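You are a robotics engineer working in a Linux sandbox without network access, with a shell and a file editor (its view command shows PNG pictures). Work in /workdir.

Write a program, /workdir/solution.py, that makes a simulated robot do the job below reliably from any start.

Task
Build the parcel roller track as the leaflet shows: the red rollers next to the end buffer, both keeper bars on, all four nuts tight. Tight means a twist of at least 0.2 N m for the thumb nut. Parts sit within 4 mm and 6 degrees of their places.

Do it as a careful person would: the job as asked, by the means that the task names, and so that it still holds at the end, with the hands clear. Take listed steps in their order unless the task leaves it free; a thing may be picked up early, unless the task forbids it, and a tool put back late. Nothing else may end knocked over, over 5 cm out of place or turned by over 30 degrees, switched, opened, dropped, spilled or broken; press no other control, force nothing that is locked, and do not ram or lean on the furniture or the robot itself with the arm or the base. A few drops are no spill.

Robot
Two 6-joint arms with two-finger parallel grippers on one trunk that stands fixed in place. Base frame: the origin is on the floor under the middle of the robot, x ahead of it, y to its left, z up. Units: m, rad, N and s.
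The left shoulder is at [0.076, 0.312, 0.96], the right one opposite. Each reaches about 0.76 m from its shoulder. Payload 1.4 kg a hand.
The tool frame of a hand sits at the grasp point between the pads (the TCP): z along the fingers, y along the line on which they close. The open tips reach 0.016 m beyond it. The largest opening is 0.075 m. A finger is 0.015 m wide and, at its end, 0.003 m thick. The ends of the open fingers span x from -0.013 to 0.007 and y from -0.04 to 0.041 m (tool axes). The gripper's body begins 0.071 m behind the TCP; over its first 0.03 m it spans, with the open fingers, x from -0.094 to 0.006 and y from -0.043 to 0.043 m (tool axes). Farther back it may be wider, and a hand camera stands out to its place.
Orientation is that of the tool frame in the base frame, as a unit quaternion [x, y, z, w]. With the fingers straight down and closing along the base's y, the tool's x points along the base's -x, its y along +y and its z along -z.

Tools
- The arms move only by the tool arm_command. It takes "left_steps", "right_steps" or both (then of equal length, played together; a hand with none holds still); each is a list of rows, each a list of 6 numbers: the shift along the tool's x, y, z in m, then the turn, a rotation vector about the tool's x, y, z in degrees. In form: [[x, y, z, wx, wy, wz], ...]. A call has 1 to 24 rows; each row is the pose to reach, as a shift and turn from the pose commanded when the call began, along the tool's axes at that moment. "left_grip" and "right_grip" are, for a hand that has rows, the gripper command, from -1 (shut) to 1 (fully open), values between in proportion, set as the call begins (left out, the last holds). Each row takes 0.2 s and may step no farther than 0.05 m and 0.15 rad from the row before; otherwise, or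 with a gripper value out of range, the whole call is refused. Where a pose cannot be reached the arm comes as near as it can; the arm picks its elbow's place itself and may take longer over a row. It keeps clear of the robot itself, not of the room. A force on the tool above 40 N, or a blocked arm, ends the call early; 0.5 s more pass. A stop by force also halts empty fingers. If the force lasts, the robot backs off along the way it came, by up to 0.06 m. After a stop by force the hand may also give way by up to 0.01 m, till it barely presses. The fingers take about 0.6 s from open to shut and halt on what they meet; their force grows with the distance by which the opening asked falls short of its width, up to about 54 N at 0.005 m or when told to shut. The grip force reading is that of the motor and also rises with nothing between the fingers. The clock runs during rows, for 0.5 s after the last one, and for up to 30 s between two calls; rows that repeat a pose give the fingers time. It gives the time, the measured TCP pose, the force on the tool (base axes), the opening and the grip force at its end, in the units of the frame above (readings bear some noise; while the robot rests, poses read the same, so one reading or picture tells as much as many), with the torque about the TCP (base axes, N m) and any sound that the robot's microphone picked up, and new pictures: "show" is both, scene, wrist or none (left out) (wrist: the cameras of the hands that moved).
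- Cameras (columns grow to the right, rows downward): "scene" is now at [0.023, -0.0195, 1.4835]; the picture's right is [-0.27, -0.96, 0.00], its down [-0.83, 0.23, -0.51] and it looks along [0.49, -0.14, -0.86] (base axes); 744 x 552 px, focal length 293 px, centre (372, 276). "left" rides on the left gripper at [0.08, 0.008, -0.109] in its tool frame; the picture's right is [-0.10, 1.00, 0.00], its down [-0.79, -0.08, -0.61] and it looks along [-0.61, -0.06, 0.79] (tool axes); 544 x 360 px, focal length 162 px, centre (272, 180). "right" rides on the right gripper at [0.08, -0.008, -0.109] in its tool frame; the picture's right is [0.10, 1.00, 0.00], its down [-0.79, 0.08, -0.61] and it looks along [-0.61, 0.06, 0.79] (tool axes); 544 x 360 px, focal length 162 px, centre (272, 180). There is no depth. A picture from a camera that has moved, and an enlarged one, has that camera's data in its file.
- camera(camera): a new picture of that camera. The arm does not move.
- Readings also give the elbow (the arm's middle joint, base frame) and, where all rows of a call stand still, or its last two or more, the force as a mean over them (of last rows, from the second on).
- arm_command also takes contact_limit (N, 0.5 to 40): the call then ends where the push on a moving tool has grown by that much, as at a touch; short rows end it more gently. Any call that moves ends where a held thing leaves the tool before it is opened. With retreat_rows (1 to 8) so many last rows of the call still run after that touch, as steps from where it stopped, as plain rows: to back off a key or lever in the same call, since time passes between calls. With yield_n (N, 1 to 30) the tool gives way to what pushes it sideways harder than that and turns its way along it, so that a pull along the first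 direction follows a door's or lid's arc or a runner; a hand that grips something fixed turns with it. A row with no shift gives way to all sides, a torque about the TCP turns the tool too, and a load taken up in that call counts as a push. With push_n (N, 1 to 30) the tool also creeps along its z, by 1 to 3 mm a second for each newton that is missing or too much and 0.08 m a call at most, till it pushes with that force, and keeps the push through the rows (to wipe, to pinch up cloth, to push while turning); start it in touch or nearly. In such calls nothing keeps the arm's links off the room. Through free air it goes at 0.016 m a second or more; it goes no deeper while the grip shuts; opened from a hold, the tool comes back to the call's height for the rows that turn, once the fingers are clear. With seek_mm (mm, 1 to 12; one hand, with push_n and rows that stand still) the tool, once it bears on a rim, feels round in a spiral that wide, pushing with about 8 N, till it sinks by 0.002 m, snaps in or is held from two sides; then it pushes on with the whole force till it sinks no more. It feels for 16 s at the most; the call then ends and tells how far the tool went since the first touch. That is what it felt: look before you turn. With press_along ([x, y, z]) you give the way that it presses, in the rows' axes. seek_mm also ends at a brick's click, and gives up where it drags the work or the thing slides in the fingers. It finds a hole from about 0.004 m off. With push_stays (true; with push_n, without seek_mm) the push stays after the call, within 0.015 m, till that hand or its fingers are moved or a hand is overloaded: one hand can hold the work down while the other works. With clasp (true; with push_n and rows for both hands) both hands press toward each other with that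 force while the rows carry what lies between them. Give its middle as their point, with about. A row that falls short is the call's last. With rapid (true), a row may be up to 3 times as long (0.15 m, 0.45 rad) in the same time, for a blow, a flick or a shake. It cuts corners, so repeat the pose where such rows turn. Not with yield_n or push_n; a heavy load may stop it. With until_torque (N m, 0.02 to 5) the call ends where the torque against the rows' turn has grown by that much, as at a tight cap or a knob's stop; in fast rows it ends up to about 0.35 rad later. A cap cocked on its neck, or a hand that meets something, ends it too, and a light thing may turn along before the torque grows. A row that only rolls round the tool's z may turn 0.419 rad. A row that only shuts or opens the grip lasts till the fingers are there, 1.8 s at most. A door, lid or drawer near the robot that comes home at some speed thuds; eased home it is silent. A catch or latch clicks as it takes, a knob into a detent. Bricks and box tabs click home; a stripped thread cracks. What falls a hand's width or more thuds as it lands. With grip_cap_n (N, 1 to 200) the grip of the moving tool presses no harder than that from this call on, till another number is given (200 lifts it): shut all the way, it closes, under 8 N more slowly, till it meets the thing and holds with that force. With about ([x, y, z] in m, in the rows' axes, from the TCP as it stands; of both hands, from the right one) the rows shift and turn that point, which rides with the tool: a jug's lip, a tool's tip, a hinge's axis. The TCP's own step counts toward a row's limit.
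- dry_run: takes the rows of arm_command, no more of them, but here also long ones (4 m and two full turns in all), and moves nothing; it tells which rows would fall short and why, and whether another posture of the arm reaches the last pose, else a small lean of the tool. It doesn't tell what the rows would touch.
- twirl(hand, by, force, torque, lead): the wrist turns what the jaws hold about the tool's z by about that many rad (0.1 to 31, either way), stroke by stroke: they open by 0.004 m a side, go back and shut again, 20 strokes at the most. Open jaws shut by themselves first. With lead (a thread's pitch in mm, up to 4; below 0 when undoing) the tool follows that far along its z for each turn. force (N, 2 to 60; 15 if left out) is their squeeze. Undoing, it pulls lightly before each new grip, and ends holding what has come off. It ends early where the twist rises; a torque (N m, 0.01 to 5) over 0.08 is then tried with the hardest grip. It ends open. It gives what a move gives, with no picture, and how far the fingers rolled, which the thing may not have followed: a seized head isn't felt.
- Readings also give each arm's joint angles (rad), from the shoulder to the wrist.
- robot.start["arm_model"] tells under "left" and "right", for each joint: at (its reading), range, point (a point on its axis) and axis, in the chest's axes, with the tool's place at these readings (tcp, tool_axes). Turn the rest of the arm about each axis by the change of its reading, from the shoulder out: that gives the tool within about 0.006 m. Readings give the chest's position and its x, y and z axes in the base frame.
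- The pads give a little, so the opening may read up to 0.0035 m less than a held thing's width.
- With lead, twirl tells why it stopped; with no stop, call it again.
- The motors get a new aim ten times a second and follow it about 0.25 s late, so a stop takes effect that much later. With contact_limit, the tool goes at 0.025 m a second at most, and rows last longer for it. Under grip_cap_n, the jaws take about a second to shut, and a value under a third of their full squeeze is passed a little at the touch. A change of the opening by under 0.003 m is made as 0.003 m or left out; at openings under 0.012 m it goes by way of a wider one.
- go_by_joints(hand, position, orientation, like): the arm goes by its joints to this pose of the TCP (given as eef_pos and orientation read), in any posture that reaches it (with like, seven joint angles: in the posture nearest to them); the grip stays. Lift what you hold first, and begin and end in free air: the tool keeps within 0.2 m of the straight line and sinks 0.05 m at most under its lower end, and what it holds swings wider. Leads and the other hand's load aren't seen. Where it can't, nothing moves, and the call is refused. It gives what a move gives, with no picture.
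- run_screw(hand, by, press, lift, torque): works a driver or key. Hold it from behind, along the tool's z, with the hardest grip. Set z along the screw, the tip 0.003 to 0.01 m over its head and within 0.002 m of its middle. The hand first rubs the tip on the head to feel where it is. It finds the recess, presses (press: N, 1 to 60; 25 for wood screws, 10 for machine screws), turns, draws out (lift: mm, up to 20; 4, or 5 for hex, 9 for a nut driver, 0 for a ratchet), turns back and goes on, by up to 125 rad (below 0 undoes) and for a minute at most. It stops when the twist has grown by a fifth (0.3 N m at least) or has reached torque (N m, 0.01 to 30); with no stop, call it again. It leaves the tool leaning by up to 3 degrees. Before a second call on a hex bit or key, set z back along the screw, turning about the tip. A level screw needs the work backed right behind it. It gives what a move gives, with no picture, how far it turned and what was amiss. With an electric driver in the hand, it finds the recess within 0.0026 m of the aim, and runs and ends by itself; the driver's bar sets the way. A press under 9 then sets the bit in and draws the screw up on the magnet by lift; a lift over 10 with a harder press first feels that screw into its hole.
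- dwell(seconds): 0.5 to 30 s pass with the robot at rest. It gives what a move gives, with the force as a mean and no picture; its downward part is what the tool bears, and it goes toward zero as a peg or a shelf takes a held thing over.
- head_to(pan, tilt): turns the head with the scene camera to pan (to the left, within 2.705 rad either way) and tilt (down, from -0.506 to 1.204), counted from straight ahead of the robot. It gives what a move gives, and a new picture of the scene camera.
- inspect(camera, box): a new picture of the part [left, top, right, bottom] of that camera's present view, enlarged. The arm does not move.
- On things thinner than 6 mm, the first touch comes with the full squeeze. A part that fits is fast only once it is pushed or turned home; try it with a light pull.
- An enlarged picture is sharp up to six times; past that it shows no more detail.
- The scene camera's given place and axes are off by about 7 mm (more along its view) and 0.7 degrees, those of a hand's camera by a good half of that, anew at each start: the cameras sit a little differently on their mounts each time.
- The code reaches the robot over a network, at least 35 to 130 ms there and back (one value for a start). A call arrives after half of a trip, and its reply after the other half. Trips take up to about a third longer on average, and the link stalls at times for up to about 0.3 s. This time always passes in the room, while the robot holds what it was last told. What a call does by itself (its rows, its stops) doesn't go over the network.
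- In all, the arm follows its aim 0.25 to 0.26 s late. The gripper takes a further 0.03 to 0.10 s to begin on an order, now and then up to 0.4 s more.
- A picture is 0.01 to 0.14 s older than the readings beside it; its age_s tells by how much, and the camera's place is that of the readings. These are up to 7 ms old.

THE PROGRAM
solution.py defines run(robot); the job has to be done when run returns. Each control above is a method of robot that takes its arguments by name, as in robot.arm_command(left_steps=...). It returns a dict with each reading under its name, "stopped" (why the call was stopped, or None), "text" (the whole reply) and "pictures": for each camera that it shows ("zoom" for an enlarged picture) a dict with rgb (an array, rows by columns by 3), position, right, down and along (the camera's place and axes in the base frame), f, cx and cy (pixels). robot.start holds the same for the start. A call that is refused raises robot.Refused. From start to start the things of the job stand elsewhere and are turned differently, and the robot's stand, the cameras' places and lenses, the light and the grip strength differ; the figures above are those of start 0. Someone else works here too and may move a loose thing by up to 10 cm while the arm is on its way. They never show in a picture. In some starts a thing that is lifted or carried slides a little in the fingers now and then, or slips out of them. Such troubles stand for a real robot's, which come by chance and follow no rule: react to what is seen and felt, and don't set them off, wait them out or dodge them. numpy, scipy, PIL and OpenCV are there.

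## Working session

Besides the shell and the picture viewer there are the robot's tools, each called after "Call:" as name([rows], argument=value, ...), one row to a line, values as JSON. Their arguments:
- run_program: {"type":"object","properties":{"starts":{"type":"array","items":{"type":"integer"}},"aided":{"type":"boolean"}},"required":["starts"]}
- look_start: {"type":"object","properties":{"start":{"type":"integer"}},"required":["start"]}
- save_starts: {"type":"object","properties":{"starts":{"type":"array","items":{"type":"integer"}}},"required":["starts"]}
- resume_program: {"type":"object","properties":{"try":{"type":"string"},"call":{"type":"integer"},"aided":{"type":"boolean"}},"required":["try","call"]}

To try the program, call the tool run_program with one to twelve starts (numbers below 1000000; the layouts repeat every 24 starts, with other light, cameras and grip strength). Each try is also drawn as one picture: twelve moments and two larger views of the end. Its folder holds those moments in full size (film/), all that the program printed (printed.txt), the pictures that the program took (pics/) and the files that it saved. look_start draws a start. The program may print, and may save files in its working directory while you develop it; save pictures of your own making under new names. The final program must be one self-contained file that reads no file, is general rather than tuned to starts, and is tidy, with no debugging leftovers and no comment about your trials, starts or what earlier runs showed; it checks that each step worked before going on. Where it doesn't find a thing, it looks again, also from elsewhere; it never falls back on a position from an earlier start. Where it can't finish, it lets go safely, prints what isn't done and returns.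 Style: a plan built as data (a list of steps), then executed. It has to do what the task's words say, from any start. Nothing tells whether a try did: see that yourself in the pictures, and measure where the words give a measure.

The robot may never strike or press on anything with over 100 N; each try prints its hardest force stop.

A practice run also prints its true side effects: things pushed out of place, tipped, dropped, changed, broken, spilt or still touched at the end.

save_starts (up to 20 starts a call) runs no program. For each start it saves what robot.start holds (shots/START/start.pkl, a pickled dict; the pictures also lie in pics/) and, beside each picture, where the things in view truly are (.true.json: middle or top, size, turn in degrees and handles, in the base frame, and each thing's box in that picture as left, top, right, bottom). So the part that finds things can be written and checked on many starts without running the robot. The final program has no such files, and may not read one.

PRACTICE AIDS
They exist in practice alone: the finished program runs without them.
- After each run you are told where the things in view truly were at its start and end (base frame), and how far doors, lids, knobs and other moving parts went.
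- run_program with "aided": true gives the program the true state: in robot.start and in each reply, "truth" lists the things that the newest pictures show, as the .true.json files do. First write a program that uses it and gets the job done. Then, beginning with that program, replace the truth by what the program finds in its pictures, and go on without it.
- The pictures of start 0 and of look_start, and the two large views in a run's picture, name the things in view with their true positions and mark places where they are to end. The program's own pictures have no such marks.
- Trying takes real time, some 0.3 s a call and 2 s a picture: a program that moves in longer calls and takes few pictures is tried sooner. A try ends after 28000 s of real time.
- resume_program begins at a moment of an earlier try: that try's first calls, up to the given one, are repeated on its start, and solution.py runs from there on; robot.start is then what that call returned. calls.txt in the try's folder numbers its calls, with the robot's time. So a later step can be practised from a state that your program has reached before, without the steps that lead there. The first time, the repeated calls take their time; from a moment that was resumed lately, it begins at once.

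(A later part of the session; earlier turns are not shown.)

```bash
cd /workdir/dev; ls; wc -l p*.py; cat mk.sh; cat x0.py; cat e0.py
```

```text
an1.pkl
an1.py
an2.py
base0.py
builds
cal1.py
cal2.pkl
cal2.py
cal3.py
cal4.pkl
cal4.py
col.py
colours.pkl
dry.py
e0.py
e1.py
e10.py
e11.py
e12.py
e13.py
e14.py
e15.py
e2.py
e3.py
e4.py
e5.py
e6.py
e7.py
e8.py
e9.py
ed.py
kin0.py
lib.py
looks.py
looks_all.pkl
mk.sh
models0.py
mont.py
old
p1_geom.py
p2_shape.py
p3_parts.py
p4_see.py
p5_arm.py
p6_robot.py
p7_scene.py
p8_moves.py
p9_job.py
pa_run.py
reg.py
replay.py
rp.py
t_a.py
t_b.py
t_c.py
t_d.py
t_e.py
t_f.py
t_g.py
t_h.py
t_i.py
t_j.py
t_k.py
t_l.py
t_m.py
t_n.py
t_o.py
t_p.py
t_plan.py
t_survey.py
worlds.pkl
x0.py
   70 p1_geom.py
  159 p2_shape.py
  111 p3_parts.py
  243 p4_see.py
   60 p5_arm.py
  160 p6_robot.py
  275 p7_scene.py
  225 p8_moves.py
  385 p9_job.py
   47 pa_run.py
 1735 total
#!/bin/bash
# mk.sh [experiment.py [state.pkl]]: builds ../solution.py
cd /workdir/dev
if [ -n "$1" ]; then cat p[0-9a]_*.py x0.py $1 > ../solution.py; else cat p[0-9a]_*.py > ../solution.py; fi
if [ -n "$2" ]; then python3 -c "
import base64,zlib
print('RESUME=%r'%base64.b64encode(zlib.compress(open('$2','rb').read())).decode())" >> ../solution.py; fi
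python3 -c "import ast;ast.parse(open('/workdir/solution.py').read())"
mkdir -p builds; cp ../solution.py builds/after_$(ls ../runs | cut -c1-3 | sort | tail -1).py


# ---- development aids
import pickle as _pk, base64 as _b64, zlib as _z, time as _time, traceback as _tb
np.set_printoptions(precision=4,suppress=True,linewidth=170)
RESUME=None
U=np.r_[[1000]*3,[180/np.pi]*3]
def fmt(g): return ' '.join('%5.1f'%v for v in g*U[:len(g)])
def light(r):
    r=dict(r); r['pictures']={k:{a:b for a,b in v.items() if a!='rgb'} for k,v in r.get('pictures',{}).items()}; return r
class Logged:
    def __init__(s,robot):
        s._r=robot; s.start=robot.start; s.Refused=robot.Refused; s.log=[]; s.state=None; s.base=0; s.t=0
        if RESUME:
            s.state=_pk.loads(_z.decompress(_b64.b64decode(RESUME))); s.now=robot.start; s.start=s.state['start']; s.base=s.state['call']
    def __getattr__(s,name):
        def f(**k):
            r=getattr(s._r,name)(**k); s.log.append(dict(name=name,args=k,reply=light(r))); s.t=r.get('time',s.t)
            if r.get('stopped'): T_('STOP',r['stopped'][:150])
            if r.get('sound') or 'thud' in r.get('text',''): T_('SOUND',r.get('sound'))
            return r
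        return f
    def save(s): _pk.dump(dict(start=s._r.start,log=s.log),open('log.pkl','wb'))
_ROBOT=[None]; _TRACE=[None]
def T_(*a):
    r=_ROBOT[0]
    if _TRACE[0] is None: _TRACE[0]=open('trace.txt','w')
    print('%4d %6.1f'%(r.base+len(r.log),r.t),*a,file=_TRACE[0],flush=True)
def plain(o): return {k:v for k,v in vars(o).items() if isinstance(v,(np.ndarray,int,float,bool,str,set,np.number,np.bool_))}
def state_of(j):
    r=j.body.robot; s=j.scene; nodes=[s.table]+j.hands+s.parts
    return dict(seats=1,start=light(r.start),call=r.base+len(r.log),reply=light(j.body.reply),greens=j.body.greens,hands=[(plain(h),h.camera.local,[f.local for f in h.fingers]) for h in j.hands],
        scene=plain(s),job=plain(j),table=s.table.local,eye=s.eye and s.eye.local,
        parts=[(p.kind,nodes.index(p.parent),p.local,{j.hands.index(h):G for h,G in p.grips.items()},p.origin and p.origin[0] in nodes and (nodes.index(p.origin[0]),p.origin[1]),plain(p)) for p in s.parts])
def mark(j,name):
    st=state_of(j); _pk.dump(st,open(f"state_{st['call']}.pkl",'wb')); T_('MARK',name)
def make(robot):
    _ROBOT[0]=robot; j=Job(robot); st=robot.state
    if st:
        s=j.scene; j.body.greens=st['greens']; j.body.reply=st['reply']; vars(s).update(st['scene']); vars(j).update(st['job']); s.table.local=st['table']; s.eye=None if st['eye'] is None else Thing('camera',st['eye'])
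        for h,(v,c,fs) in zip(j.hands,st['hands']):
            vars(h).update(v); h.camera.local=c
            for f,l in zip(h.fingers,fs): f.local=l
        s.parts=[Thing(p[0],np.eye(4)) for p in st['parts']]; nodes=[s.table]+j.hands+s.parts
        for t,(k,i,l,g,*more) in zip(s.parts,st['parts']):
            if more: vars(t).update(more[1]); t.origin=(nodes[more[0][0]],more[0][1]) if more[0] else None
            t.parent,t.local,t.grips=nodes[i],l,{j.hands[h]:G for h,G in g.items()}
            if 'seats' not in st and t.parent.kind in('frame','rack'):
                q=min(RACK_SEATS if t.parent.kind=='rack' else {'bar':BAR_SEATS,'nut':NUT_SEATS,'buffer':[BUFFER_SEAT]}.get(k,ROLLER_SEATS),key=lambda q:length((q-l)[:3,3]))
                if length((q-l)[:2,3])<0.007: t.seat=q@flat_pose((0,0,0),np.pi*(l[0,0]<0))
    return j
def _wrap(cls,name,before=None,after=None):
    old=getattr(cls,name)
    def new(s,*a,**k):
        b=before(s,*a,**k) if before else None
        r=old(s,*a,**k)
        if after: after(s,r,b,*a,**k)
        return r
    setattr(cls,name,new)
def _where(p): return '%s(%s %.0f)'%(p.kind,' '.join('%.3f'%v for v in p.p),yaw_of(p.T)/DEG)
_wrap(Scene,'look',lambda s,hands,*a,**k:({h:h.T for h in hands},{p:p.local for p in s.parts}),
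      lambda s,r,b,hands,*a,**k:T_('  look',' '.join(h.side[0]+'['+fmt(gap(b[0][h],h.T))+']' for h in hands),
            ' '.join('%s %d/%d%s'%(p.kind,p.seen,p.sought,'['+fmt(gap(b[1][p],p.local))+']' if length(gap(b[1][p],p.local)[:3])>0.0015 or p.grips else '') for p in s.parts
                     if p in b[1] and (p.grips or p.kind in('frame','rack','bar') or min(length(p.p-h.p) for h in hands)<0.06) and p.local is not b[1][p])))
_wrap(Scene,'find_all',None,lambda s,r,b,*a,**k:T_('survey missing',s.missing(),' '.join(_where(p) for p in s.parts if p.parent is s.table),'| load',' '.join(p.kind[:3] for p in s.parts if p.parent is s.frame)))
_wrap(Worker,'take',lambda s,part,grasps,*a,**k:T_('take',_where(part),' '.join('%s tilt %.0f'%(h.side,np.arccos(-(part.T@G)[2,2])/DEG) for h,G in grasps.items())),
      lambda s,r,b,part,grasps,*a,**k:T_('  taken',' '.join('['+fmt(gap(G,part.grips[h]))+'] %.4f'%h.opening for h,G in grasps.items())))
_wrap(Worker,'misses',None,lambda s,r,b,part,seat:T_('  miss',' | '.join(fmt(h.p-T[:3,3])+' F '+str(h.force) for h,T in s.goals(part,s.scene.frame,seat,0.0).items())))
_wrap(Worker,'let_go',lambda s,part,holder,place=None,*a,**k:T_('  let go',part.kind,'' if place is None else ' '.join('['+fmt(gap(T,h.T))+'] F '+str(h.force) for h,T in s.goals(part,holder,place,0.0).items())))
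_wrap(Job,'twist',None,lambda s,r,b,hand,nut,torque:T_('  twist',r,hand.torque[2],'asked %.2f'%torque,'h %.1f'%((nut.local[2,3]-NUT_SEATS[0][2,3])/MM)))
_wrap(Job,'pull_needed',None,lambda s,r,b:T_('  pull needed %.3f'%r))
_carry_out=carry_out
def carry_out(job,name,step,*a):
    mark(job,name); return _carry_out(job,name,step,*a)
_init=Trouble.__init__
def _tr(s,*a): _init(s,*a); T_('TROUBLE',*a)
Trouble.__init__=_tr
_wrap(Worker,'free_hands',lambda s:mark(s,'free hands'))
FIRST=None
def run(robot):
    global PLAN
    robot=Logged(robot)
    try:
        j=make(robot)
        if FIRST: PLAN=PLAN[[e[0] for e in PLAN].index(FIRST):]
        work(j)
    finally:
        robot.save()
```

```bash
cd /workdir/dev; cat p1_geom.py p2_shape.py p3_parts.py
```

```text
from itertools import product

import cv2
import numpy as np
from scipy.spatial.transform import Rotation

MM = 0.001
DEG = np.pi / 180
EX, EY, EZ = np.eye(3)
HANDS = ("left", "right")


# ---------------------------------------------------------------- rigid motions (4 x 4 matrices)

def unit(v):
    v = np.asarray(v, float)
    return v / np.maximum(np.linalg.norm(v, axis=-1, keepdims=True), 1e-12)


def turn(rotvec):
    return Rotation.from_rotvec(rotvec).as_matrix()


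def turn_of(R):
    return Rotation.from_matrix(R[:3, :3]).as_rotvec()


def pose(p=(0, 0, 0), R=np.eye(3)):
    T = np.eye(4)
    T[:3, :3], T[:3, 3] = R[:3, :3], p
    return T


def flat_pose(p, yaw):
    return pose(p, turn(EZ * yaw))


def inv(T):
    return pose(-T[:3, :3].T @ T[:3, 3], T[:3, :3].T)


def apply(T, points):
    return np.asarray(points, float) @ T[:3, :3].T + T[:3, 3]


def shifted(T, shift):
    return pose(T[:3, 3] + shift, T)


def nudged(T, step):
    """T shifted by step[:3] and turned about its own origin by step[3:], both in the outer axes."""
    return pose(T[:3, 3] + step[:3], turn(step[3:]) @ T[:3, :3])


def gap(A, B):
    """The step that takes pose A to pose B."""
    return np.r_[B[:3, 3] - A[:3, 3], turn_of(B[:3, :3] @ A[:3, :3].T)]


def yaw_of(T):
    return np.arctan2(T[1, 0], T[0, 0])


def wrap(angle, period=2 * np.pi):
    return (angle + period / 2) % period - period / 2


def length(v):
    return float(np.linalg.norm(v))


# ---------------------------------------------------------------- shapes

TABLE, BLUE, YELLOW, WOOD, RED, STEEL, BLACK, HOLE, HAND, NOT_HAND = range(10)


class Shape:
    """A rigid thing made of convex blocks and round pieces, with points along its edges (sizes given in mm)."""

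    SPACING = 1.5 * MM
    FACES = 10

    def __init__(self, ribbed=False):
        self.ribbed = ribbed        # its round pieces have no clean outline
        self.planes, self.block_colours, self.rounds, self.holes = [], [], [], []
        self.points, self.tangents, self.corners = [], [], []

    def line(self, a, b):
        n = max(1, int(length(b - a) / self.SPACING))
        self.points.append(a + np.outer((np.arange(n) + 0.5) / n, b - a))
        self.tangents.append(np.tile(unit(b - a), (n, 1)))

    def circle(self, centre, axis, radius):
        e1 = unit(np.cross(axis, EX if abs(axis[0]) < 0.9 else EY))
        e2 = np.cross(axis, e1)
        a = np.linspace(0, 2 * np.pi, max(24, int(radius * 2 * np.pi / MM)), endpoint=False)[:, None]
        self.points.append(centre + radius * (np.cos(a) * e1 + np.sin(a) * e2))
        self.tangents.append(np.cos(a) * e2 - np.sin(a) * e1)

    def block(self, colour, near, far, edges_above=-np.inf):
        """The convex body between two matching polygons; edges that lie wholly below edges_above are not used."""
        near, far = np.array(near, float) * MM, np.array(far, float) * MM
        n, middle = len(near), (near.mean(0) + far.mean(0)) / 2
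        faces = [near[:3], far[:3]] + [np.array([near[i], near[(i + 1) % n], far[i]]) for i in range(n)]
        planes = []
        for a, b, c in faces:
            normal = unit(np.cross(b - a, c - a))
            normal *= np.sign(normal @ (a - middle))
            planes.append(np.r_[normal, normal @ a])
        self.planes.append(planes + planes[:1] * (self.FACES - len(planes)))
        self.block_colours.append(colour)
        self.corners += [near, far]
        for i in range(n):
            for a, b in ((near[i], near[i - 1]), (far[i], far[i - 1]), (near[i], far[i])):
                if max(a[2], b[2]) > edges_above * MM:
                    self.line(a, b)

    def wall(self, colour, outline, y, edges_above=-np.inf):
        """An outline in x and z, drawn out from y[0] to y[1]."""
        self.block(colour, *([(x, side, z) for x, z in outline] for side in y), edges_above)

    def box(self, colour, x, y, z, edges_above=-np.inf):
        self.wall(colour, [(x[0], z[0]), (x[1], z[0]), (x[1], z[1]), (x[0], z[1])], y, edges_above)

    def round(self, colour, a, b, radius, end_radius=None, rims=(True, True)):
        a, b = np.array(a, float) * MM, np.array(b, float) * MM
        radii = radius * MM, (end_radius or radius) * MM
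        self.rounds.append((a, b, *radii, colour))
        self.corners += [np.array([p + s * max(radii) for p in (a, b) for s in (-1, 1)])]
        for centre, r, wanted in zip((a, b), radii, rims):
            if wanted:
                self.circle(centre, unit(b - a), r)

    def hole(self, centre, radius):
        """The mouth of a hole along z."""
        self.holes.append((np.array(centre, float) * MM, radius * MM))
        self.circle(self.holes[-1][0], EZ, radius * MM)

    def done(self):
        self.planes = np.array(self.planes).reshape(-1, self.FACES, 4)
        self.block_colours = np.array(self.block_colours, int)
        self.points, self.tangents = np.vstack(self.points), np.vstack(self.tangents)
        corners = np.vstack(self.corners)
        self.low, self.high = corners.min(0), corners.max(0)
        return self

    def edges(self, eye):
        """Points and tangents of all edges, with the outlines of the round pieces as seen from eye."""
        points, tangents = [self.points], [self.tangents]
        for a, b, r0, r1, _ in () if self.ribbed else self.rounds:
            axis = unit(b - a)
            out = eye - a - axis * ((eye - a) @ axis)
            along = (eye - a) @ axis / length(b - a)
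            cos = (r0 + (r1 - r0) * along) / max(length(out), 1e-9)
            n = int(length(b - a) / self.SPACING)
            if abs(cos) < 1 and n:
                for side in (-1, 1):
                    radial = unit(out) * cos + side * np.cross(axis, unit(out)) * np.sqrt(1 - cos ** 2)
                    p, q = a + r0 * radial, b + r1 * radial
                    points.append(p + np.outer((np.arange(n) + 0.5) / n, q - p))
                    tangents.append(np.tile(unit(q - p), (n, 1)))
        return np.vstack(points), np.vstack(tangents)

    def cast(self, eye, rays):
        """Where the rays from eye first meet the shape: distance, colour and normal."""
        depth, colour, normal = np.full(len(rays), np.inf), np.zeros(len(rays), int), np.zeros((len(rays), 3))
        safe = np.where(np.abs(rays) < 1e-9, 1e-9, rays)
        t0, t1 = (self.low - eye) / safe, (self.high - eye) / safe
        near = np.flatnonzero(np.maximum(np.minimum(t0, t1).max(1), 0) <= np.maximum(t0, t1).min(1) + 1e-6)
        if not len(near):
            return depth, colour, normal
        d, rows = rays[near], np.arange(len(near))

        def keep(t, c, n):
            better = t < depth[near]
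            i = near[better]
            depth[i], colour[i], normal[i] = t[better], np.broadcast_to(c, t.shape)[better], n[better]

        if len(self.planes):
            normals = self.planes[..., :3].transpose(1, 0, 2)
            room = (self.planes[..., 3] - self.planes[..., :3] @ eye).T[:, None, :].astype(np.float32)
            speed = (d @ normals.transpose(0, 2, 1)).astype(np.float32)
            t = room / np.where(np.abs(speed) < 1e-9, 1e-9, speed)
            entries = np.where(speed <= -1e-9, t, -np.inf)
            enter, leave = entries.max(0), np.where(speed > -1e-9, t, np.inf).min(0)
            enter = np.where((enter < leave) & (enter > 0), enter, np.inf)
            block = enter.argmin(1)
            keep(enter[rows, block], self.block_colours[block], normals[entries[:, rows, block].argmax(0), block])
        for a, b, r0, r1, c in self.rounds:
            axis, size, o = unit(b - a), length(b - a), eye - a
            slope, oa, da = (r1 - r0) / size, o @ axis, d @ axis
            oc, dc, r = o - oa * axis, d - np.outer(da, axis), r0 + slope * oa
            qa, qb, qc = (dc ** 2).sum(1) - (slope * da) ** 2, dc @ oc - r * slope * da, oc @ oc - r ** 2
            disc = qb ** 2 - qa * qc
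            t = (-qb - np.sqrt(np.maximum(disc, 0))) / np.where(np.abs(qa) < 1e-12, 1e-12, qa)
            h = oa + t * da
            keep(np.where((disc > 0) & (t > 0) & (h >= 0) & (h <= size), t, np.inf), c,
                 unit(unit(oc + t[:, None] * dc) - slope * axis))
            if not 0 <= oa <= size:
                level, radius, facing = (0, r0, -axis) if oa < 0 else (size, r1, axis)
                t = (level - oa) / np.where(np.abs(da) < 1e-9, 1e-9, da)
                inside = np.linalg.norm(oc + t[:, None] * dc, axis=1) < radius
                keep(np.where(inside & (t > 0), t, np.inf), c, np.tile(facing, (len(d), 1)))
        hit = near[np.isfinite(depth[near])]
        for centre, radius in self.holes:
            spot = eye + rays[hit] * depth[hit, None] - centre
            colour[hit[(np.hypot(spot[:, 0], spot[:, 1]) < radius) & (np.abs(spot[:, 2]) < 0.2 * MM)]] = HOLE
        return depth, colour, normal

    def distance(self, points):
        """About how far each point is outside the shape (below 0: inside)."""
        best = np.full(len(points), np.inf)
        if len(self.planes):
            best = (self.planes[..., :3] @ points.T - self.planes[..., 3:]).max(1).min(0)
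        for a, b, r0, r1, _ in self.rounds:
            along = (points - a) @ unit(b - a)
            out = np.linalg.norm(points - a - np.outer(along, unit(b - a)), axis=1) - max(r0, r1)
            best = np.minimum(best, np.maximum(out, np.maximum(-along, along - length(b - a))))
        return best

    def comb(self, colour, x, y, z, slots, slot_width, slot_floor, bevel):
        """A rail along x with bevelled slots across its top."""
        self.box(colour, x, y, (z[0], slot_floor), z[0])
        ends = [x[0]] + [s + side * slot_width / 2 for s in slots for side in (-1, 1)] + [x[1]]
        for a, b in zip(ends[::2], ends[1::2]):
            rise = [(b, z[1])] if b == x[1] else [(b, z[1] - bevel[1]), (b - bevel[0], z[1])]
            fall = [(a, z[1])] if a == x[0] else [(a + bevel[0], z[1]), (a, z[1] - bevel[1])]
            self.wall(colour, [(a, slot_floor), (b, slot_floor)] + rise + fall, y, slot_floor)


# ---------------------------------------------------------------- the kit (sizes in mm)

SLOTS = -171.5 + 45 * np.arange(8)          # along the frame, towards the end buffer
STUDS = (-201, 173)
RAIL_Y, RAIL_TOP, SLOT_FLOOR, AXLE_Z, STUD_TOP = 75, 45, 36, 40, 74
PIN_X, PIN_Y, PIN_TOP, TIE_TOP = 201.3, 35, 58, 30
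TIES = ((-214, -189, 18), (-26.5, -1.5, 18), (188.5, 214, TIE_TOP))
RACK_SLOTS, RACK_AXLE_Z = 45 * (np.arange(4) - 1.5), 24.7
BAR_HOLE = 187


def frame_shape():
    s = Shape()
    for side in (-1, 1):
        y = side * RAIL_Y
        s.comb(BLUE, (-214, 214), (y - 8, y + 8), (4, RAIL_TOP), SLOTS, 9, SLOT_FLOOR, (2, 2))
        for x in STUDS:
            s.round(STEEL, (x, y, RAIL_TOP), (x, y, STUD_TOP - 0.5), 2.9, rims=(False, False))
        s.round(STEEL, (PIN_X, side * PIN_Y, TIE_TOP), (PIN_X, side * PIN_Y, PIN_TOP - 1), 4, rims=(False, False))
    for *x, top in TIES:
        s.box(BLUE, x, (8 - RAIL_Y, RAIL_Y - 8), (4, top), 4)
    return s.done()


def rack_shape():
    s = Shape()
    s.box(WOOD, (-84, 84), (-69, 69), (0, 6), 0)
    for y in ((-83, -69), (69, 83)):
        s.comb(WOOD, (-84, 84), y, (0, 28), RACK_SLOTS, 10, 20.7, (1.5, 1.5))
    return s.done()


def roller_shape(colour):
    s = Shape()
    s.round(colour, (0, -61.2, 0), (0, 61.2, 0), 14.1)
    for side in (-1, 1):
        s.round(BLACK, (0, side * 61.2, 0), (0, side * 64.6, 0), 14.1, 12.7, rims=(False, True))
        s.round(STEEL, (0, side * 64.6, 0), (0, side * 81.7, 0), 3.8, rims=(False, True))
    return s.done()


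def bar_shape():
    s = Shape()
    s.box(YELLOW, (-198, 198), (-8, 8), (-8, 8))
    for x in (-BAR_HOLE, BAR_HOLE):
        s.hole((x, 0, 8), 3.5)
    return s.done()


def buffer_shape():
    s = Shape()
    s.box(BLACK, (-11, 11), (-50, 50), (-25, 25))
    for y in (-PIN_Y, PIN_Y):
        s.hole((0, y, 25), 4.8)
    return s.done()


def nut_shape():
    s = Shape(ribbed=True)
    s.round(BLACK, (0, 0, -3.9), (0, 0, 9), 13.1)
    s.round(YELLOW, (0, 0, -9), (0, 0, -3.9), 9.2, rims=(True, False))
    s.hole((0, 0, 9), 3.3)
    return s.done()


# A finger of a shut hand, in the tool's axes: at each z, its span in x and in y.
FINGER = np.array([(16, 6.5, -4.8, 0.1, 2.8), (2.9, 6.3, -16.4, 0.05, 5.2), (-11.2, 6.7, -29, 0.9, 7.6),
                   (-27.2, 6.5, -44.6, 2.2, 14.35), (-47.1, 6.4, -54, 2.2, 22.7), (-66.5, 5.4, -52.1, 3.3, 29)])


def finger_shape(side):
    sections = [[(x, side * y, z) for x, y in ((near, pad), (far, pad), (far, back), (near, back))]
                for z, near, far, pad, back in FINGER]
    s = Shape()
    for a, b in zip(sections, sections[1:]):
        s.block(HAND, a, b)
    return s.done()


def gripper_shape():
    s = Shape()
    s.box(HAND, (-96, 8), (-50, 50), (-101, -64))
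    s.round(HAND, (-44, 0, -101), (-44, 0, -210), 40)
    s.round(HAND, (-10, 0, -150), (85, 0, -125), 8)
    return s.done()


def finger_skin():
    points = []
    for z in range(16, -69, -4):
        near, _, pad, back = (np.interp(-z, -FINGER[:, 0], column) for column in FINGER.T[1:])
        far = np.interp(-z, (-16, 71), (-4.8, -94))
        points += [(x, y, z) for x in np.linspace(near, far, int((near - far) / 6) + 2) for y in (pad, back)]
        points.append((far, (pad + back) / 2, z))
    return np.array(points) * MM


def hand_skin(opening):
    """Points all over the parts of a hand that come near the work: fingers, gripper and camera."""
    finger = FINGER_SKIN + EY * opening / 2
    return np.vstack([finger, finger * (1, -1, 1), GRIPPER_SKIN])


FINGER_SKIN = finger_skin()
GRIPPER_SKIN = MM * np.array([(x, y, -70) for x in range(-96, 9, 13) for y in range(-45, 46, 15)]
                             + [(x, y, z) for x, z in ((96, -97), (80, -109), (110, -115)) for y in range(-30, 31, 10)])
SHAPES = {"frame": frame_shape(), "rack": rack_shape(), "steel": roller_shape(STEEL), "red": roller_shape(RED),
          "bar": bar_shape(), "buffer": buffer_shape(), "nut": nut_shape(), "hand": gripper_shape()}
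FINGERS = {side: finger_shape(side) for side in (-1, 1)}
```

```bash
cd /workdir/dev; cat p4_see.py p5_arm.py p6_robot.py
```

```text
# ---------------------------------------------------------------- pictures and the fit of shapes to them

class Thing:
    """Something with a pose T, and mostly a shape. It moves with its parent: the table, a rack, the frame or a hand."""

    def __init__(self, kind, T, parent=None, shape=None):
        self.kind, self.shape = kind, shape or SHAPES.get(kind)
        self.parent, self.local = None, None
        self.grips, self.origin = {}, None      # while it is held: by which hands, and where it can be put back
        self.seat = None                        # the place on its parent that slots or pins keep it in
        self.seen, self.sought, self.cov = 0, 0, None
        self.put(T, parent)

    def put(self, T, parent=None):
        self.parent = parent or self.parent
        self.local = inv(self.parent.T) @ T if self.parent else T

    @property
    def T(self):
        return self.parent.T @ self.local if self.parent else self.local

    @property
    def p(self):
        return self.T[:3, 3]

    @property
    def line(self):
        """The thing itself and all that it rides on."""
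        return [self] + (self.parent.line if self.parent else [])

    def hold(self, hands):
        """Notes the poses of the hands that grip it, in its own axes."""
        self.grips = {hand: inv(self.T) @ hand.T for hand in hands}

    def follow(self):
        """Takes the pose that agrees best with where the hands that grip it are now."""
        marks = 0.01 * np.vstack([np.eye(3), -np.eye(3)])
        own = np.vstack([apply(G, marks) for G in self.grips.values()])
        now = np.vstack([apply(hand.T, marks) for hand in self.grips])
        R = Rotation.align_vectors(now - now.mean(0), own - own.mean(0))[0].as_matrix()
        self.put(pose(now.mean(0) - R @ own.mean(0), R))

    @property
    def share(self):
        """The share of its visible edges that the last fit found where they should be."""
        return self.seen / max(self.sought, 1)


def told_pose(shot):
    axes = np.array([shot["right"], shot["down"], shot["along"]], float).T
    return pose(shot["position"], Rotation.from_matrix(axes).as_matrix())


def table_colour(rgb):
    x = rgb[::3, ::3].reshape(-1, 3).astype(float) + 1
    green = (x[:, 1] > 1.12 * x[:, 0]) & (x[:, 1] > 1.04 * x[:, 2]) & (x[:, 1] < 1.35 * x[:, 2]) & (x[:, 1] > 50)
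    return np.median(x[green], 0) if green.mean() > 0.02 else None


def likeness(rgb, green):
    """For each colour in the last axis: how much it looks like TABLE, BLUE, ... (0 to 1), judged against the table."""
    def over(x, edge, width):
        return np.clip((x - edge) / width + 0.5, 0, 1)

    log = np.log((rgb + 4) / (green + 4))
    a, b, light = log[..., 0] - log[..., 1], log[..., 2] - log[..., 1], log.mean(-1)
    blue = over(b - a, 0.3, 0.2)
    red = over(a, 0.72, 0.2)
    yellow = over(-b - a, 0.05, 0.2) * over(-b, 0.3, 0.15)
    wood = over(a - b, 0.3, 0.15) * over(a, 0.22, 0.1) * (1 - yellow) * (1 - red)
    greenish = over(-np.hypot(a, b), -0.15, 0.1)
    table = greenish * over(light, -1.1, 0.3)
    plain = (1 - blue) * (1 - red) * (1 - yellow)
    steel = plain * over(light, -0.8, 0.3) * (1 - 0.7 * table) * (1 - 0.7 * wood)
    black = plain * over(-light, 0.38, 0.35) * (1 - 0.7 * table)
    return np.stack([(table + greenish) / 2, blue, yellow, wood, red, steel, black, over(-light, 0, 0.4),
                     plain * over(-light, 0.4, 0.3), 1 - plain * over(-light, 0.55, 0.3)], -1)


class Picture:
    def __init__(self, shot, camera, green):
        self.camera = camera
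        self.rgb = shot["rgb"][..., :3].astype(np.float32)
        self.f, self.centre = shot["f"], np.array([shot["cx"], shot["cy"]], float)
        self.size = np.array(self.rgb.shape[1::-1])
        self.green = green
        self.blurred = {}

    def project(self, points):
        """Pixels of points that are given in the camera's axes."""
        return self.centre + self.f * points[..., :2] / np.maximum(points[..., 2:], 1e-3)

    def rays(self, pixels):
        pixels = np.asarray(pixels, float)
        return unit(np.concatenate([(pixels - self.centre) / self.f, np.ones_like(pixels[..., :1])], -1))

    def sample(self, pixels, scale):
        if scale not in self.blurred:
            self.blurred[scale] = cv2.GaussianBlur(self.rgb, (0, 0), 0.6 * scale)
        grid = (pixels - 0.5).astype(np.float32)
        return cv2.remap(self.blurred[scale], grid, None, cv2.INTER_LINEAR, borderMode=cv2.BORDER_REPLICATE)

    def place(self, things):
        """The things' shapes with their poses in the camera's axes."""
        view = inv(self.camera.T)
        return [(thing.shape, view @ thing.T) for thing in things]


def cast(placed, rays):
    """First hits of the camera's rays on (shape, pose in the camera's axes) pairs: depth, colour, normal."""
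    depth, colour, normal = np.full(len(rays), np.inf), np.full(len(rays), TABLE), np.zeros((len(rays), 3))
    for shape, T in placed:
        t, c, n = shape.cast(inv(T)[:3, 3], rays @ T[:3, :3])
        better = t < depth
        depth[better], colour[better], normal[better] = t[better], c[better], n[better] @ T[:3, :3].T
    return depth, colour, normal


def visible_edges(picture, placed, wanted, scale, most=400):
    """Edge points of placed[i], i in wanted, that the picture should show, with the colours on their two sides."""
    owner, local, seen_at, across = [], [], [], []
    for i in wanted:
        shape, T = placed[i]
        points, tangents = shape.edges(inv(T)[:3, 3])
        X = apply(T, points)
        pixels = picture.project(X)
        run = picture.project(X + MM * tangents @ T[:3, :3].T) - pixels
        speed = np.linalg.norm(run, axis=1)
        ok = np.flatnonzero((X[:, 2] > 0.02) & (speed > 0.2 * picture.f * MM / np.maximum(X[:, 2], 0.02))
                            & np.all((pixels > 4 * scale) & (pixels < picture.size - 4 * scale), 1))
        steps = np.cumsum(np.minimum(speed[ok] * Shape.SPACING / MM, 3 * scale))
        if len(ok):
            ok = ok[np.unique((steps / max(3 * scale, steps[-1] / (3 * most))).astype(int), return_index=True)[1]]
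        owner.append(np.full(len(ok), i))
        local.append(points[ok])
        seen_at.append(X[ok])
        across.append(unit(run[ok][:, ::-1] * [1, -1]))
    owner, local, X, across = (np.concatenate(v) for v in (owner, local, seen_at, across))
    ok = cast(placed, unit(X))[0] > np.linalg.norm(X, axis=1) - 0.4 * MM
    owner, local, X, across = owner[ok], local[ok], X[ok], across[ok]
    offsets = np.array([-2.2 * scale, -0.1, 0.1, 2.2 * scale])[:, None, None]
    depth, colour, normal = cast(placed, picture.rays(picture.project(X) + offsets * across).reshape(-1, 3))
    depth, colour, normal = depth.reshape(4, -1), colour.reshape(4, -1), normal.reshape(4, -1, 3)
    rise = (normal[3] - normal[0]) @ picture.camera.T[2, :3]
    finger = np.array([shape in FINGERS.values() for shape, _ in placed])[owner]
    plain = (colour[0] == colour[1]) & (colour[2] == colour[3]) & (finger | np.all(colour != HAND, 0))
    crease = ((normal[1] * normal[2]).sum(1) < 0.9) & (np.abs(rise) > 0.5) & (colour[0] != STEEL) & ~finger
    ok = plain & ((colour[0] != colour[3]) | crease)
    colour[(colour != HAND) & finger] = NOT_HAND
    sign = np.where(colour[0] == colour[3], np.sign(rise), 0) + (colour[0] == HOLE) - 1 * (colour[3] == HOLE)
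    return owner[ok], local[ok], X[ok], across[ok], colour[0][ok], colour[3][ok], sign[ok]


def find_edges(picture, pixels, across, before, after, sign, scale, reach):
    """Searches across each expected edge for a step between its two colours. Gives pixels and which were found."""
    reach = np.broadcast_to(reach, len(pixels))[:, None]
    n = int(np.ceil(reach.max() / scale * 2))
    offsets = np.arange(-n - 6, n + 7) * scale / 2
    line = pixels[:, None] + offsets[:, None] * across[:, None]
    side = (across[:, ::-1] * [1, -1])[:, None] * scale
    profile = sum(picture.sample(line + k * side, scale) for k in (-1, 0, 1)) / 3
    like = likeness(profile, picture.green)
    root = np.sqrt(profile + 4)
    step = root[:, 7:-3] - root[:, 3:-7]
    strength = np.where(sign[:, None] == 0, np.linalg.norm(step, axis=2), step.sum(2) * sign[:, None] / 1.73)
    rows = np.arange(len(pixels))
    other = like[rows, :, np.maximum(before, after)]
    like[..., TABLE] = np.maximum(like[..., TABLE], 0.5 - other)        # beyond the table, anything else may show
    gate = like[rows, 1:-11, before] * like[rows, 11:-1, after]
    lower, middle, upper = strength[:, :-2], strength[:, 1:-1], strength[:, 2:]
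    peak = (middle >= lower) & (middle > upper) & (middle > 0.3) & (gate > 0.2) & (np.abs(offsets[6:-6]) <= reach)
    score = peak * gate * middle / (middle + 1.5) * np.exp(-0.5 * (offsets[6:-6] / (0.7 * reach)) ** 2)
    best = score.argmax(1)
    lower, middle, upper = lower[rows, best], middle[rows, best], upper[rows, best]
    fine = np.clip((upper - lower) / np.maximum(2 * (2 * middle - lower - upper), 1e-6), -0.5, 0.5)
    return pixels + (offsets[6 + best] + fine * scale / 2)[:, None] * across, score[rows, best] > 0


def fit(pictures, things, doubts, slack, wanted=None):
    """Moves all that is in doubt (things, cameras, what carries them) until the things' edges match the pictures.

    doubts tells how far each may be off, in shifts and turns along its own axes; slack, how far (rad) each round
    searches. Only the edges of the wanted things count (left out: all but the robot); the others just hide.
    """
    free = list(doubts)
    prior = [thing.local for thing in free]
    weight = 1 / np.square(np.concatenate([doubts[thing] for thing in free]))
    wanted = wanted or [thing for thing in things if thing.kind not in ("hand", "finger")]
    indices = [things.index(thing) for thing in wanted]

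    def misses(picture, owner, local, found, across, moves):
        stack, camera = np.array([thing.T for thing in things])[owner], picture.camera.T
        points = np.einsum("nij,nj->ni", stack[:, :3, :3], local) + stack[:, :3, 3]
        X = apply(inv(camera), points)
        z = np.maximum(X[:, 2], 1e-3)
        pull = np.c_[across, -(across * X[:, :2]).sum(1) / z] * (picture.f / z)[:, None] @ camera[:3, :3].T
        J = np.zeros((len(X), len(weight)))
        for k, thing in enumerate(free):
            rows, T = np.flatnonzero(moves[owner, k]), thing.T
            own = pull[rows] @ T[:3, :3] * moves[owner[rows], k, None]
            J[rows, 6 * k:6 * k + 6] = np.c_[own, np.cross(apply(inv(T), points[rows]), own)]
        return ((found - picture.project(X)) * across).sum(1), J

    for angle in slack:
        matches, sought = [], np.zeros(len(things), int)
        for picture in pictures:
            scale = int(np.clip(angle * picture.f / 12, 1, 3))
            owner, local, X, across, *looks = visible_edges(picture, picture.place(things), indices, scale)
            if len(owner):
                reach = np.maximum(3, angle * picture.f * np.clip(0.18 / X[:, 2], 1, 3))
                found, ok = find_edges(picture, picture.project(X), across, *looks, scale, reach)
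                moves = np.array([[(f in thing.line) - (f in picture.camera.line) for f in free] for thing in things])
                matches.append((picture, reach[ok], owner[ok], local[ok], found[ok], across[ok], moves))
                sought += np.bincount(owner, minlength=len(things))
        for narrowing in (0.6, 0.4, 0.25, 0.15, 0.1):
            offs = [inv(thing.local) @ P for thing, P in zip(free, prior)]
            pull = weight * np.concatenate([np.r_[off[:3, 3], turn_of(off)] for off in offs])
            normal, seen = np.diag(weight), np.zeros(len(things), int)
            for picture, reach, *match in matches:
                miss, J = misses(picture, *match)
                width = np.maximum(0.6, narrowing * reach)
                w = 0.1 / width ** 2 / (1 + (miss / width) ** 2) ** 2
                normal += J.T @ (J * w[:, None])
                pull += J.T @ (w * miss)
                seen += np.bincount(match[0][np.abs(miss) < np.maximum(1.5, 0.3 * reach)], minlength=len(things))
            for thing, step in zip(free, np.linalg.solve(normal, pull).reshape(-1, 6)):
                thing.local = thing.local @ pose(step[:3], turn(step[3:]))
    for i in indices:
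        things[i].seen, things[i].sought = seen[i], sought[i]
    cov = np.linalg.inv(normal)
    for k, thing in enumerate(free):
        thing.cov = cov[6 * k:6 * k + 6, 6 * k:6 * k + 6]
    return seen.sum() / max(sought.sum(), 1)


def doubt(shift, angle):
    """Doubt along and about a thing's x, y and z, given in mm and degrees."""
    return np.maximum(np.r_[np.broadcast_to(shift, 3) * MM, np.broadcast_to(angle, 3) * DEG], 1e-6)


def flat_doubt(shift, angle):
    return doubt((shift, shift, 0), (0, 0, angle))


# ---------------------------------------------------------------- an arm's kinematics

def skew(v):
    return np.array([[0, -v[2], v[1]], [v[2], 0, -v[0]], [-v[1], v[0], 0]])


class Chain:
    """Forward and inverse kinematics from the arm model that the robot gives at the start."""

    STRAIGHT = np.array([0, 1, 0, 0, 1, 0]) * np.pi / 2     # the arm points ahead, level

    def __init__(self, start, side):
        model = start["arm_model"][side]
        chest = pose(start["chest position"], np.array(start["chest axes"]).T)
        self.joints = [i for i, (low, high) in enumerate(model["range"]) if high > low]
        self.rest = np.array(model["at"])[self.joints]
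        self.low, self.high = np.array(model["range"])[self.joints].T
        self.points = apply(chest, model["point"])[self.joints]
        self.axes = unit(np.array(model["axis"])[self.joints] @ chest[:3, :3].T)
        self.tool = chest @ pose(model["tcp"], Rotation.from_matrix(np.array(model["tool_axes"]).T).as_matrix())
        self.tool, self.points, self.axes = self.posture(self.STRAIGHT)
        self.rest = self.STRAIGHT
        self.base, self.shoulder, elbow, self.wrist, yaw_point, roll_point = self.points
        self.crossing = np.array([yaw_point[0], self.base[1], roll_point[2]])
        self.sense = np.round((self.axes * [EZ, EY, EY, EY, EZ, EX]).sum(1))
        self.upper, self.lower = (complex(*v[::2]) for v in (elbow - self.shoulder, self.wrist - elbow))

    def posture(self, q):
        """The tool's pose, and each joint's point and axis."""
        R, t, points, axes = np.eye(3), np.zeros(3), [], []
        for point, axis, spin in zip(self.points, self.axes, turn(self.axes * (q - self.rest)[:, None])):
            points.append(R @ point + t)
            axes.append(R @ axis)
            R = R @ spin
            t = points[-1] - R @ point
        return pose(t, R) @ self.tool, np.array(points), np.array(axes)

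    def jacobian(self, q):
        T, points, axes = self.posture(q)
        return np.vstack([np.cross(axes, T[:3, 3] - points).T, axes.T])

    def solve(self, T):
        """The joint angles for a tool pose, and the room left (m of reach; 10 degrees of a joint count as 0.03)."""
        moved = T @ inv(self.tool)
        crossing = apply(moved, self.crossing)
        swing = np.arctan2(*(crossing - self.base)[1::-1])
        R = turn(-EZ * swing) @ moved[:3, :3]
        pitch, roll = np.arctan2(-R[2, 0], R[0, 0]), np.arctan2(-R[1, 2], R[1, 1])
        side = np.arcsin(np.clip(R[1, 0], -1, 1))
        out = length((crossing - self.base)[:2]) - (self.shoulder - self.base)[0]
        span = complex(out, crossing[2] - self.shoulder[2])
        span -= complex(*(self.crossing - self.wrist)[::2]) * np.exp(-1j * pitch)
        a, b = abs(self.upper), abs(self.lower)
        bend = np.arccos(np.clip((abs(span) ** 2 - a * a - b * b) / (2 * a * b), -1, 1))
        lift = np.angle(span / (a + b * np.exp(-1j * bend)))
        shoulder, elbow = np.angle(self.upper) - lift, bend + np.angle(self.lower / self.upper)
        q = self.STRAIGHT + self.sense * [swing, shoulder, elbow, pitch - shoulder - elbow, side, roll]
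        return q, min(a + b - abs(span), 0.17 * np.minimum(q - self.low, self.high - q).min())


# ---------------------------------------------------------------- the robot

DOWN = np.diag([-1.0, 1.0, -1.0])


def tool_turn(yaw=0.0, lean=0.0, tip=0.0):
    """Fingers down, leaning away from the camera's side by lean, then tipped sideways about the yawed x."""
    return turn(EZ * yaw) @ turn(EX * tip) @ turn(-EY * lean) @ DOWN


def between(A, B, share):
    """A pose on the way from A to B, whose yaw never passes behind the arm."""
    a, b = (Rotation.from_matrix(T[:3, :3] @ DOWN).as_euler("ZXY") for T in (A, B))
    R = Rotation.from_euler("ZXY", a + share * (b - a)).as_matrix() @ DOWN
    return pose(A[:3, 3] + share * (B[:3, 3] - A[:3, 3]), R)


class Hand(Thing):
    """An arm's hand: where it is told to be (aim), where it reads (read) and where it truly is (T).

    The error of the reading is learnt from the hand's pictures, by a Kalman filter over the offsets of the six joints,
    the offset of the arm's foot, and a local rest that fades as the hand moves on.
    """

    SPREAD = np.r_[doubt(0, 2)[3:], doubt(0, 2)[3:], doubt(12, 0.8), doubt(1.5, 0.4)]
    WIDEST = 0.075

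    def __init__(self, start, side):
        super().__init__("hand", np.eye(4))
        self.side, self.outward = side, 1 if side == "left" else -1
        self.chain = Chain(start, side)
        self.fingers = [Thing("finger", np.eye(4), self, FINGERS[s]) for s in FINGERS]
        self.error, self.error_cov = np.zeros(18), np.diag(self.SPREAD ** 2)
        self.note(start)
        self.aim, self.last_look, self.aim_known, self.calibrated = self.read, self.read, True, False
        self.last_open = self.WIDEST
        self.camera = Thing("camera", told_pose(start["pictures"][side]), self)

    def note(self, reply):
        side = self.side
        self.read = pose(reply[side + "_eef_pos"], Rotation.from_quat(reply[side + "_orientation"]).as_matrix())
        self.opening = reply[side + "_opening"]
        self.force, self.torque = np.array(reply[side + "_force"]), np.array(reply[side + "_torque"])
        self.local = self.truly(self.read)
        for s, finger in zip(FINGERS, self.fingers):
            finger.local = pose(EY * s * self.opening / 2)

    def effect(self, read):
        """How the error's 18 numbers move the tool at this reading."""
        foot = np.eye(6)
        foot[:3, 3:] = -skew(read[:3, 3] - self.chain.base)
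        return np.c_[self.chain.jacobian(self.chain.solve(read)[0]), foot, np.eye(6)]

    def truly(self, read):
        return nudged(read, self.effect(read) @ self.error)

    def reading_for(self, T, rounds=3):
        read = T
        for _ in range(rounds):
            read = nudged(T, -self.effect(read) @ self.error)
        return read

    def room(self, T):
        return self.chain.solve(self.reading_for(T, 1))[1]

    def path(self, A, B):
        """The way between two readings, as a function of its share: straight, or else by the joints and no lower."""
        (qa, room_a), (qb, room_b) = self.chain.solve(A), self.chain.solve(B)

        def straight(share):
            return between(A, B, share)

        def by_joints(share):
            T = self.chain.posture(qa + share * (qb - qa))[0]
            return shifted(T, EZ * max(0.0, (straight(share) - T)[2, 3]))

        least = min(self.chain.solve(straight(k / 8))[1] for k in range(1, 8))
        return by_joints if least < min(0.008, room_a, room_b) - 0.001 and min(room_a, room_b) > 0 else straight

    def learn(self):
        """Takes the pose that a fit has just given the hand into the filter."""
        way = gap(self.last_look, self.read)
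        keep = np.r_[np.ones(12), np.full(6, np.exp(-0.15 - length(way[:3]) / 0.1 - length(way[3:]) / 0.5))]
        error = keep * self.error
        cov = self.error_cov * np.outer(keep, keep) + np.diag((1 - keep ** 2) * self.SPREAD ** 2)
        H, axes = self.effect(self.read), np.kron(np.eye(2), self.T[:3, :3])
        found = gap(self.read, self.T)
        gain = cov @ H.T @ np.linalg.inv(H @ cov @ H.T + axes @ self.cov @ axes.T)
        self.error, self.error_cov = error + gain @ (found - H @ error), cov - gain @ H @ cov
        self.error[12:] += found - H @ self.error
        self.last_look = self.read

    def unsure(self):
        """The doubt about the hand's pose, along its own axes."""
        H = np.kron(np.eye(2), self.T[:3, :3].T) @ self.effect(self.read)
        return np.hypot(np.sqrt(np.diag(H @ self.error_cov @ H.T)), doubt(2.5, 0.7))


class Body:
    """The robot's calls, with moves given as lists of poses."""

    def __init__(self, robot):
        self.robot, self.reply = robot, robot.start
        self.hands = [Hand(robot.start, side) for side in HANDS]
        self.greens = {}

    def call(self, name, **arguments):
        self.reply = getattr(self.robot, name)(**arguments)
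        if "left_eef_pos" in self.reply:
            for hand in self.hands:
                hand.note(self.reply)
        return self.reply

    def picture(self, name, camera, box=None):
        """A new picture of a camera, or of a box in its view."""
        if box is None:
            shot = self.call("camera", camera=name)["pictures"][name]
        else:
            shot = self.call("inspect", camera=name, box=[int(edge) for edge in box])["pictures"]["zoom"]
        return self.developed(name, shot, camera, box is None or name not in HANDS)

    def developed(self, name, shot, camera, shows_table=True):
        green = table_colour(shot["rgb"]) if shows_table else None
        if green is not None:
            self.greens[name] = green
        return Picture(shot, camera, self.greens.get(name, np.array([100.0, 130.0, 110.0])))

    def play(self, rows, opening=None, **options):
        """Sends each hand its list of aims, one a row. Tells why the arms stopped early, if they did."""
        count = len(next(iter(rows.values())))
        for first in range(0, count, 24):
            arguments = dict(options)
            for hand, aims in rows.items():
                steps = [inv(hand.aim) @ aim for aim in aims[first:first + 24]]
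                arguments[hand.side + "_steps"] = [np.r_[D[:3, 3], turn_of(D) / DEG].tolist() for D in steps]
                if opening is not None:
                    arguments[hand.side + "_grip"] = 2 * opening / Hand.WIDEST - 1
                    hand.last_open = opening or hand.last_open
            reply = self.call("arm_command", **arguments)
            stopped = reply["stopped"] or "out of reach" in reply["text"] and "cut short at the end of the arm's reach"
            for hand, aims in rows.items():
                hand.aim = hand.read if stopped else aims[first:first + 24][-1]
                hand.aim_known &= not stopped
            if stopped:
                return stopped
        return None

    def move(self, ways, speed=0.15, **options):
        """Takes each hand's aim through its list of poses, in step with the other hand's."""
        rows = {hand: [] for hand in ways}
        ends = [{hand: hand.aim for hand in ways}] + [dict(zip(ways, poses)) for poses in zip(*ways.values())]
        for begin, end in zip(ends, ends[1:]):
            paths = {hand: hand.path(begin[hand], end[hand]) for hand in ways}
            gaps = [gap(path(k / 8), path((k + 1) / 8)) for path in paths.values() for k in range(8)]
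            count = int(8 * max(max(length(g[:3]) / (0.2 * speed), length(g[3:]) / 0.14) for g in gaps)) + 1
            for hand, path in paths.items():
                rows[hand] += [path((k + 1) / count) for k in range(count)]
        return self.play(rows, **options)
```

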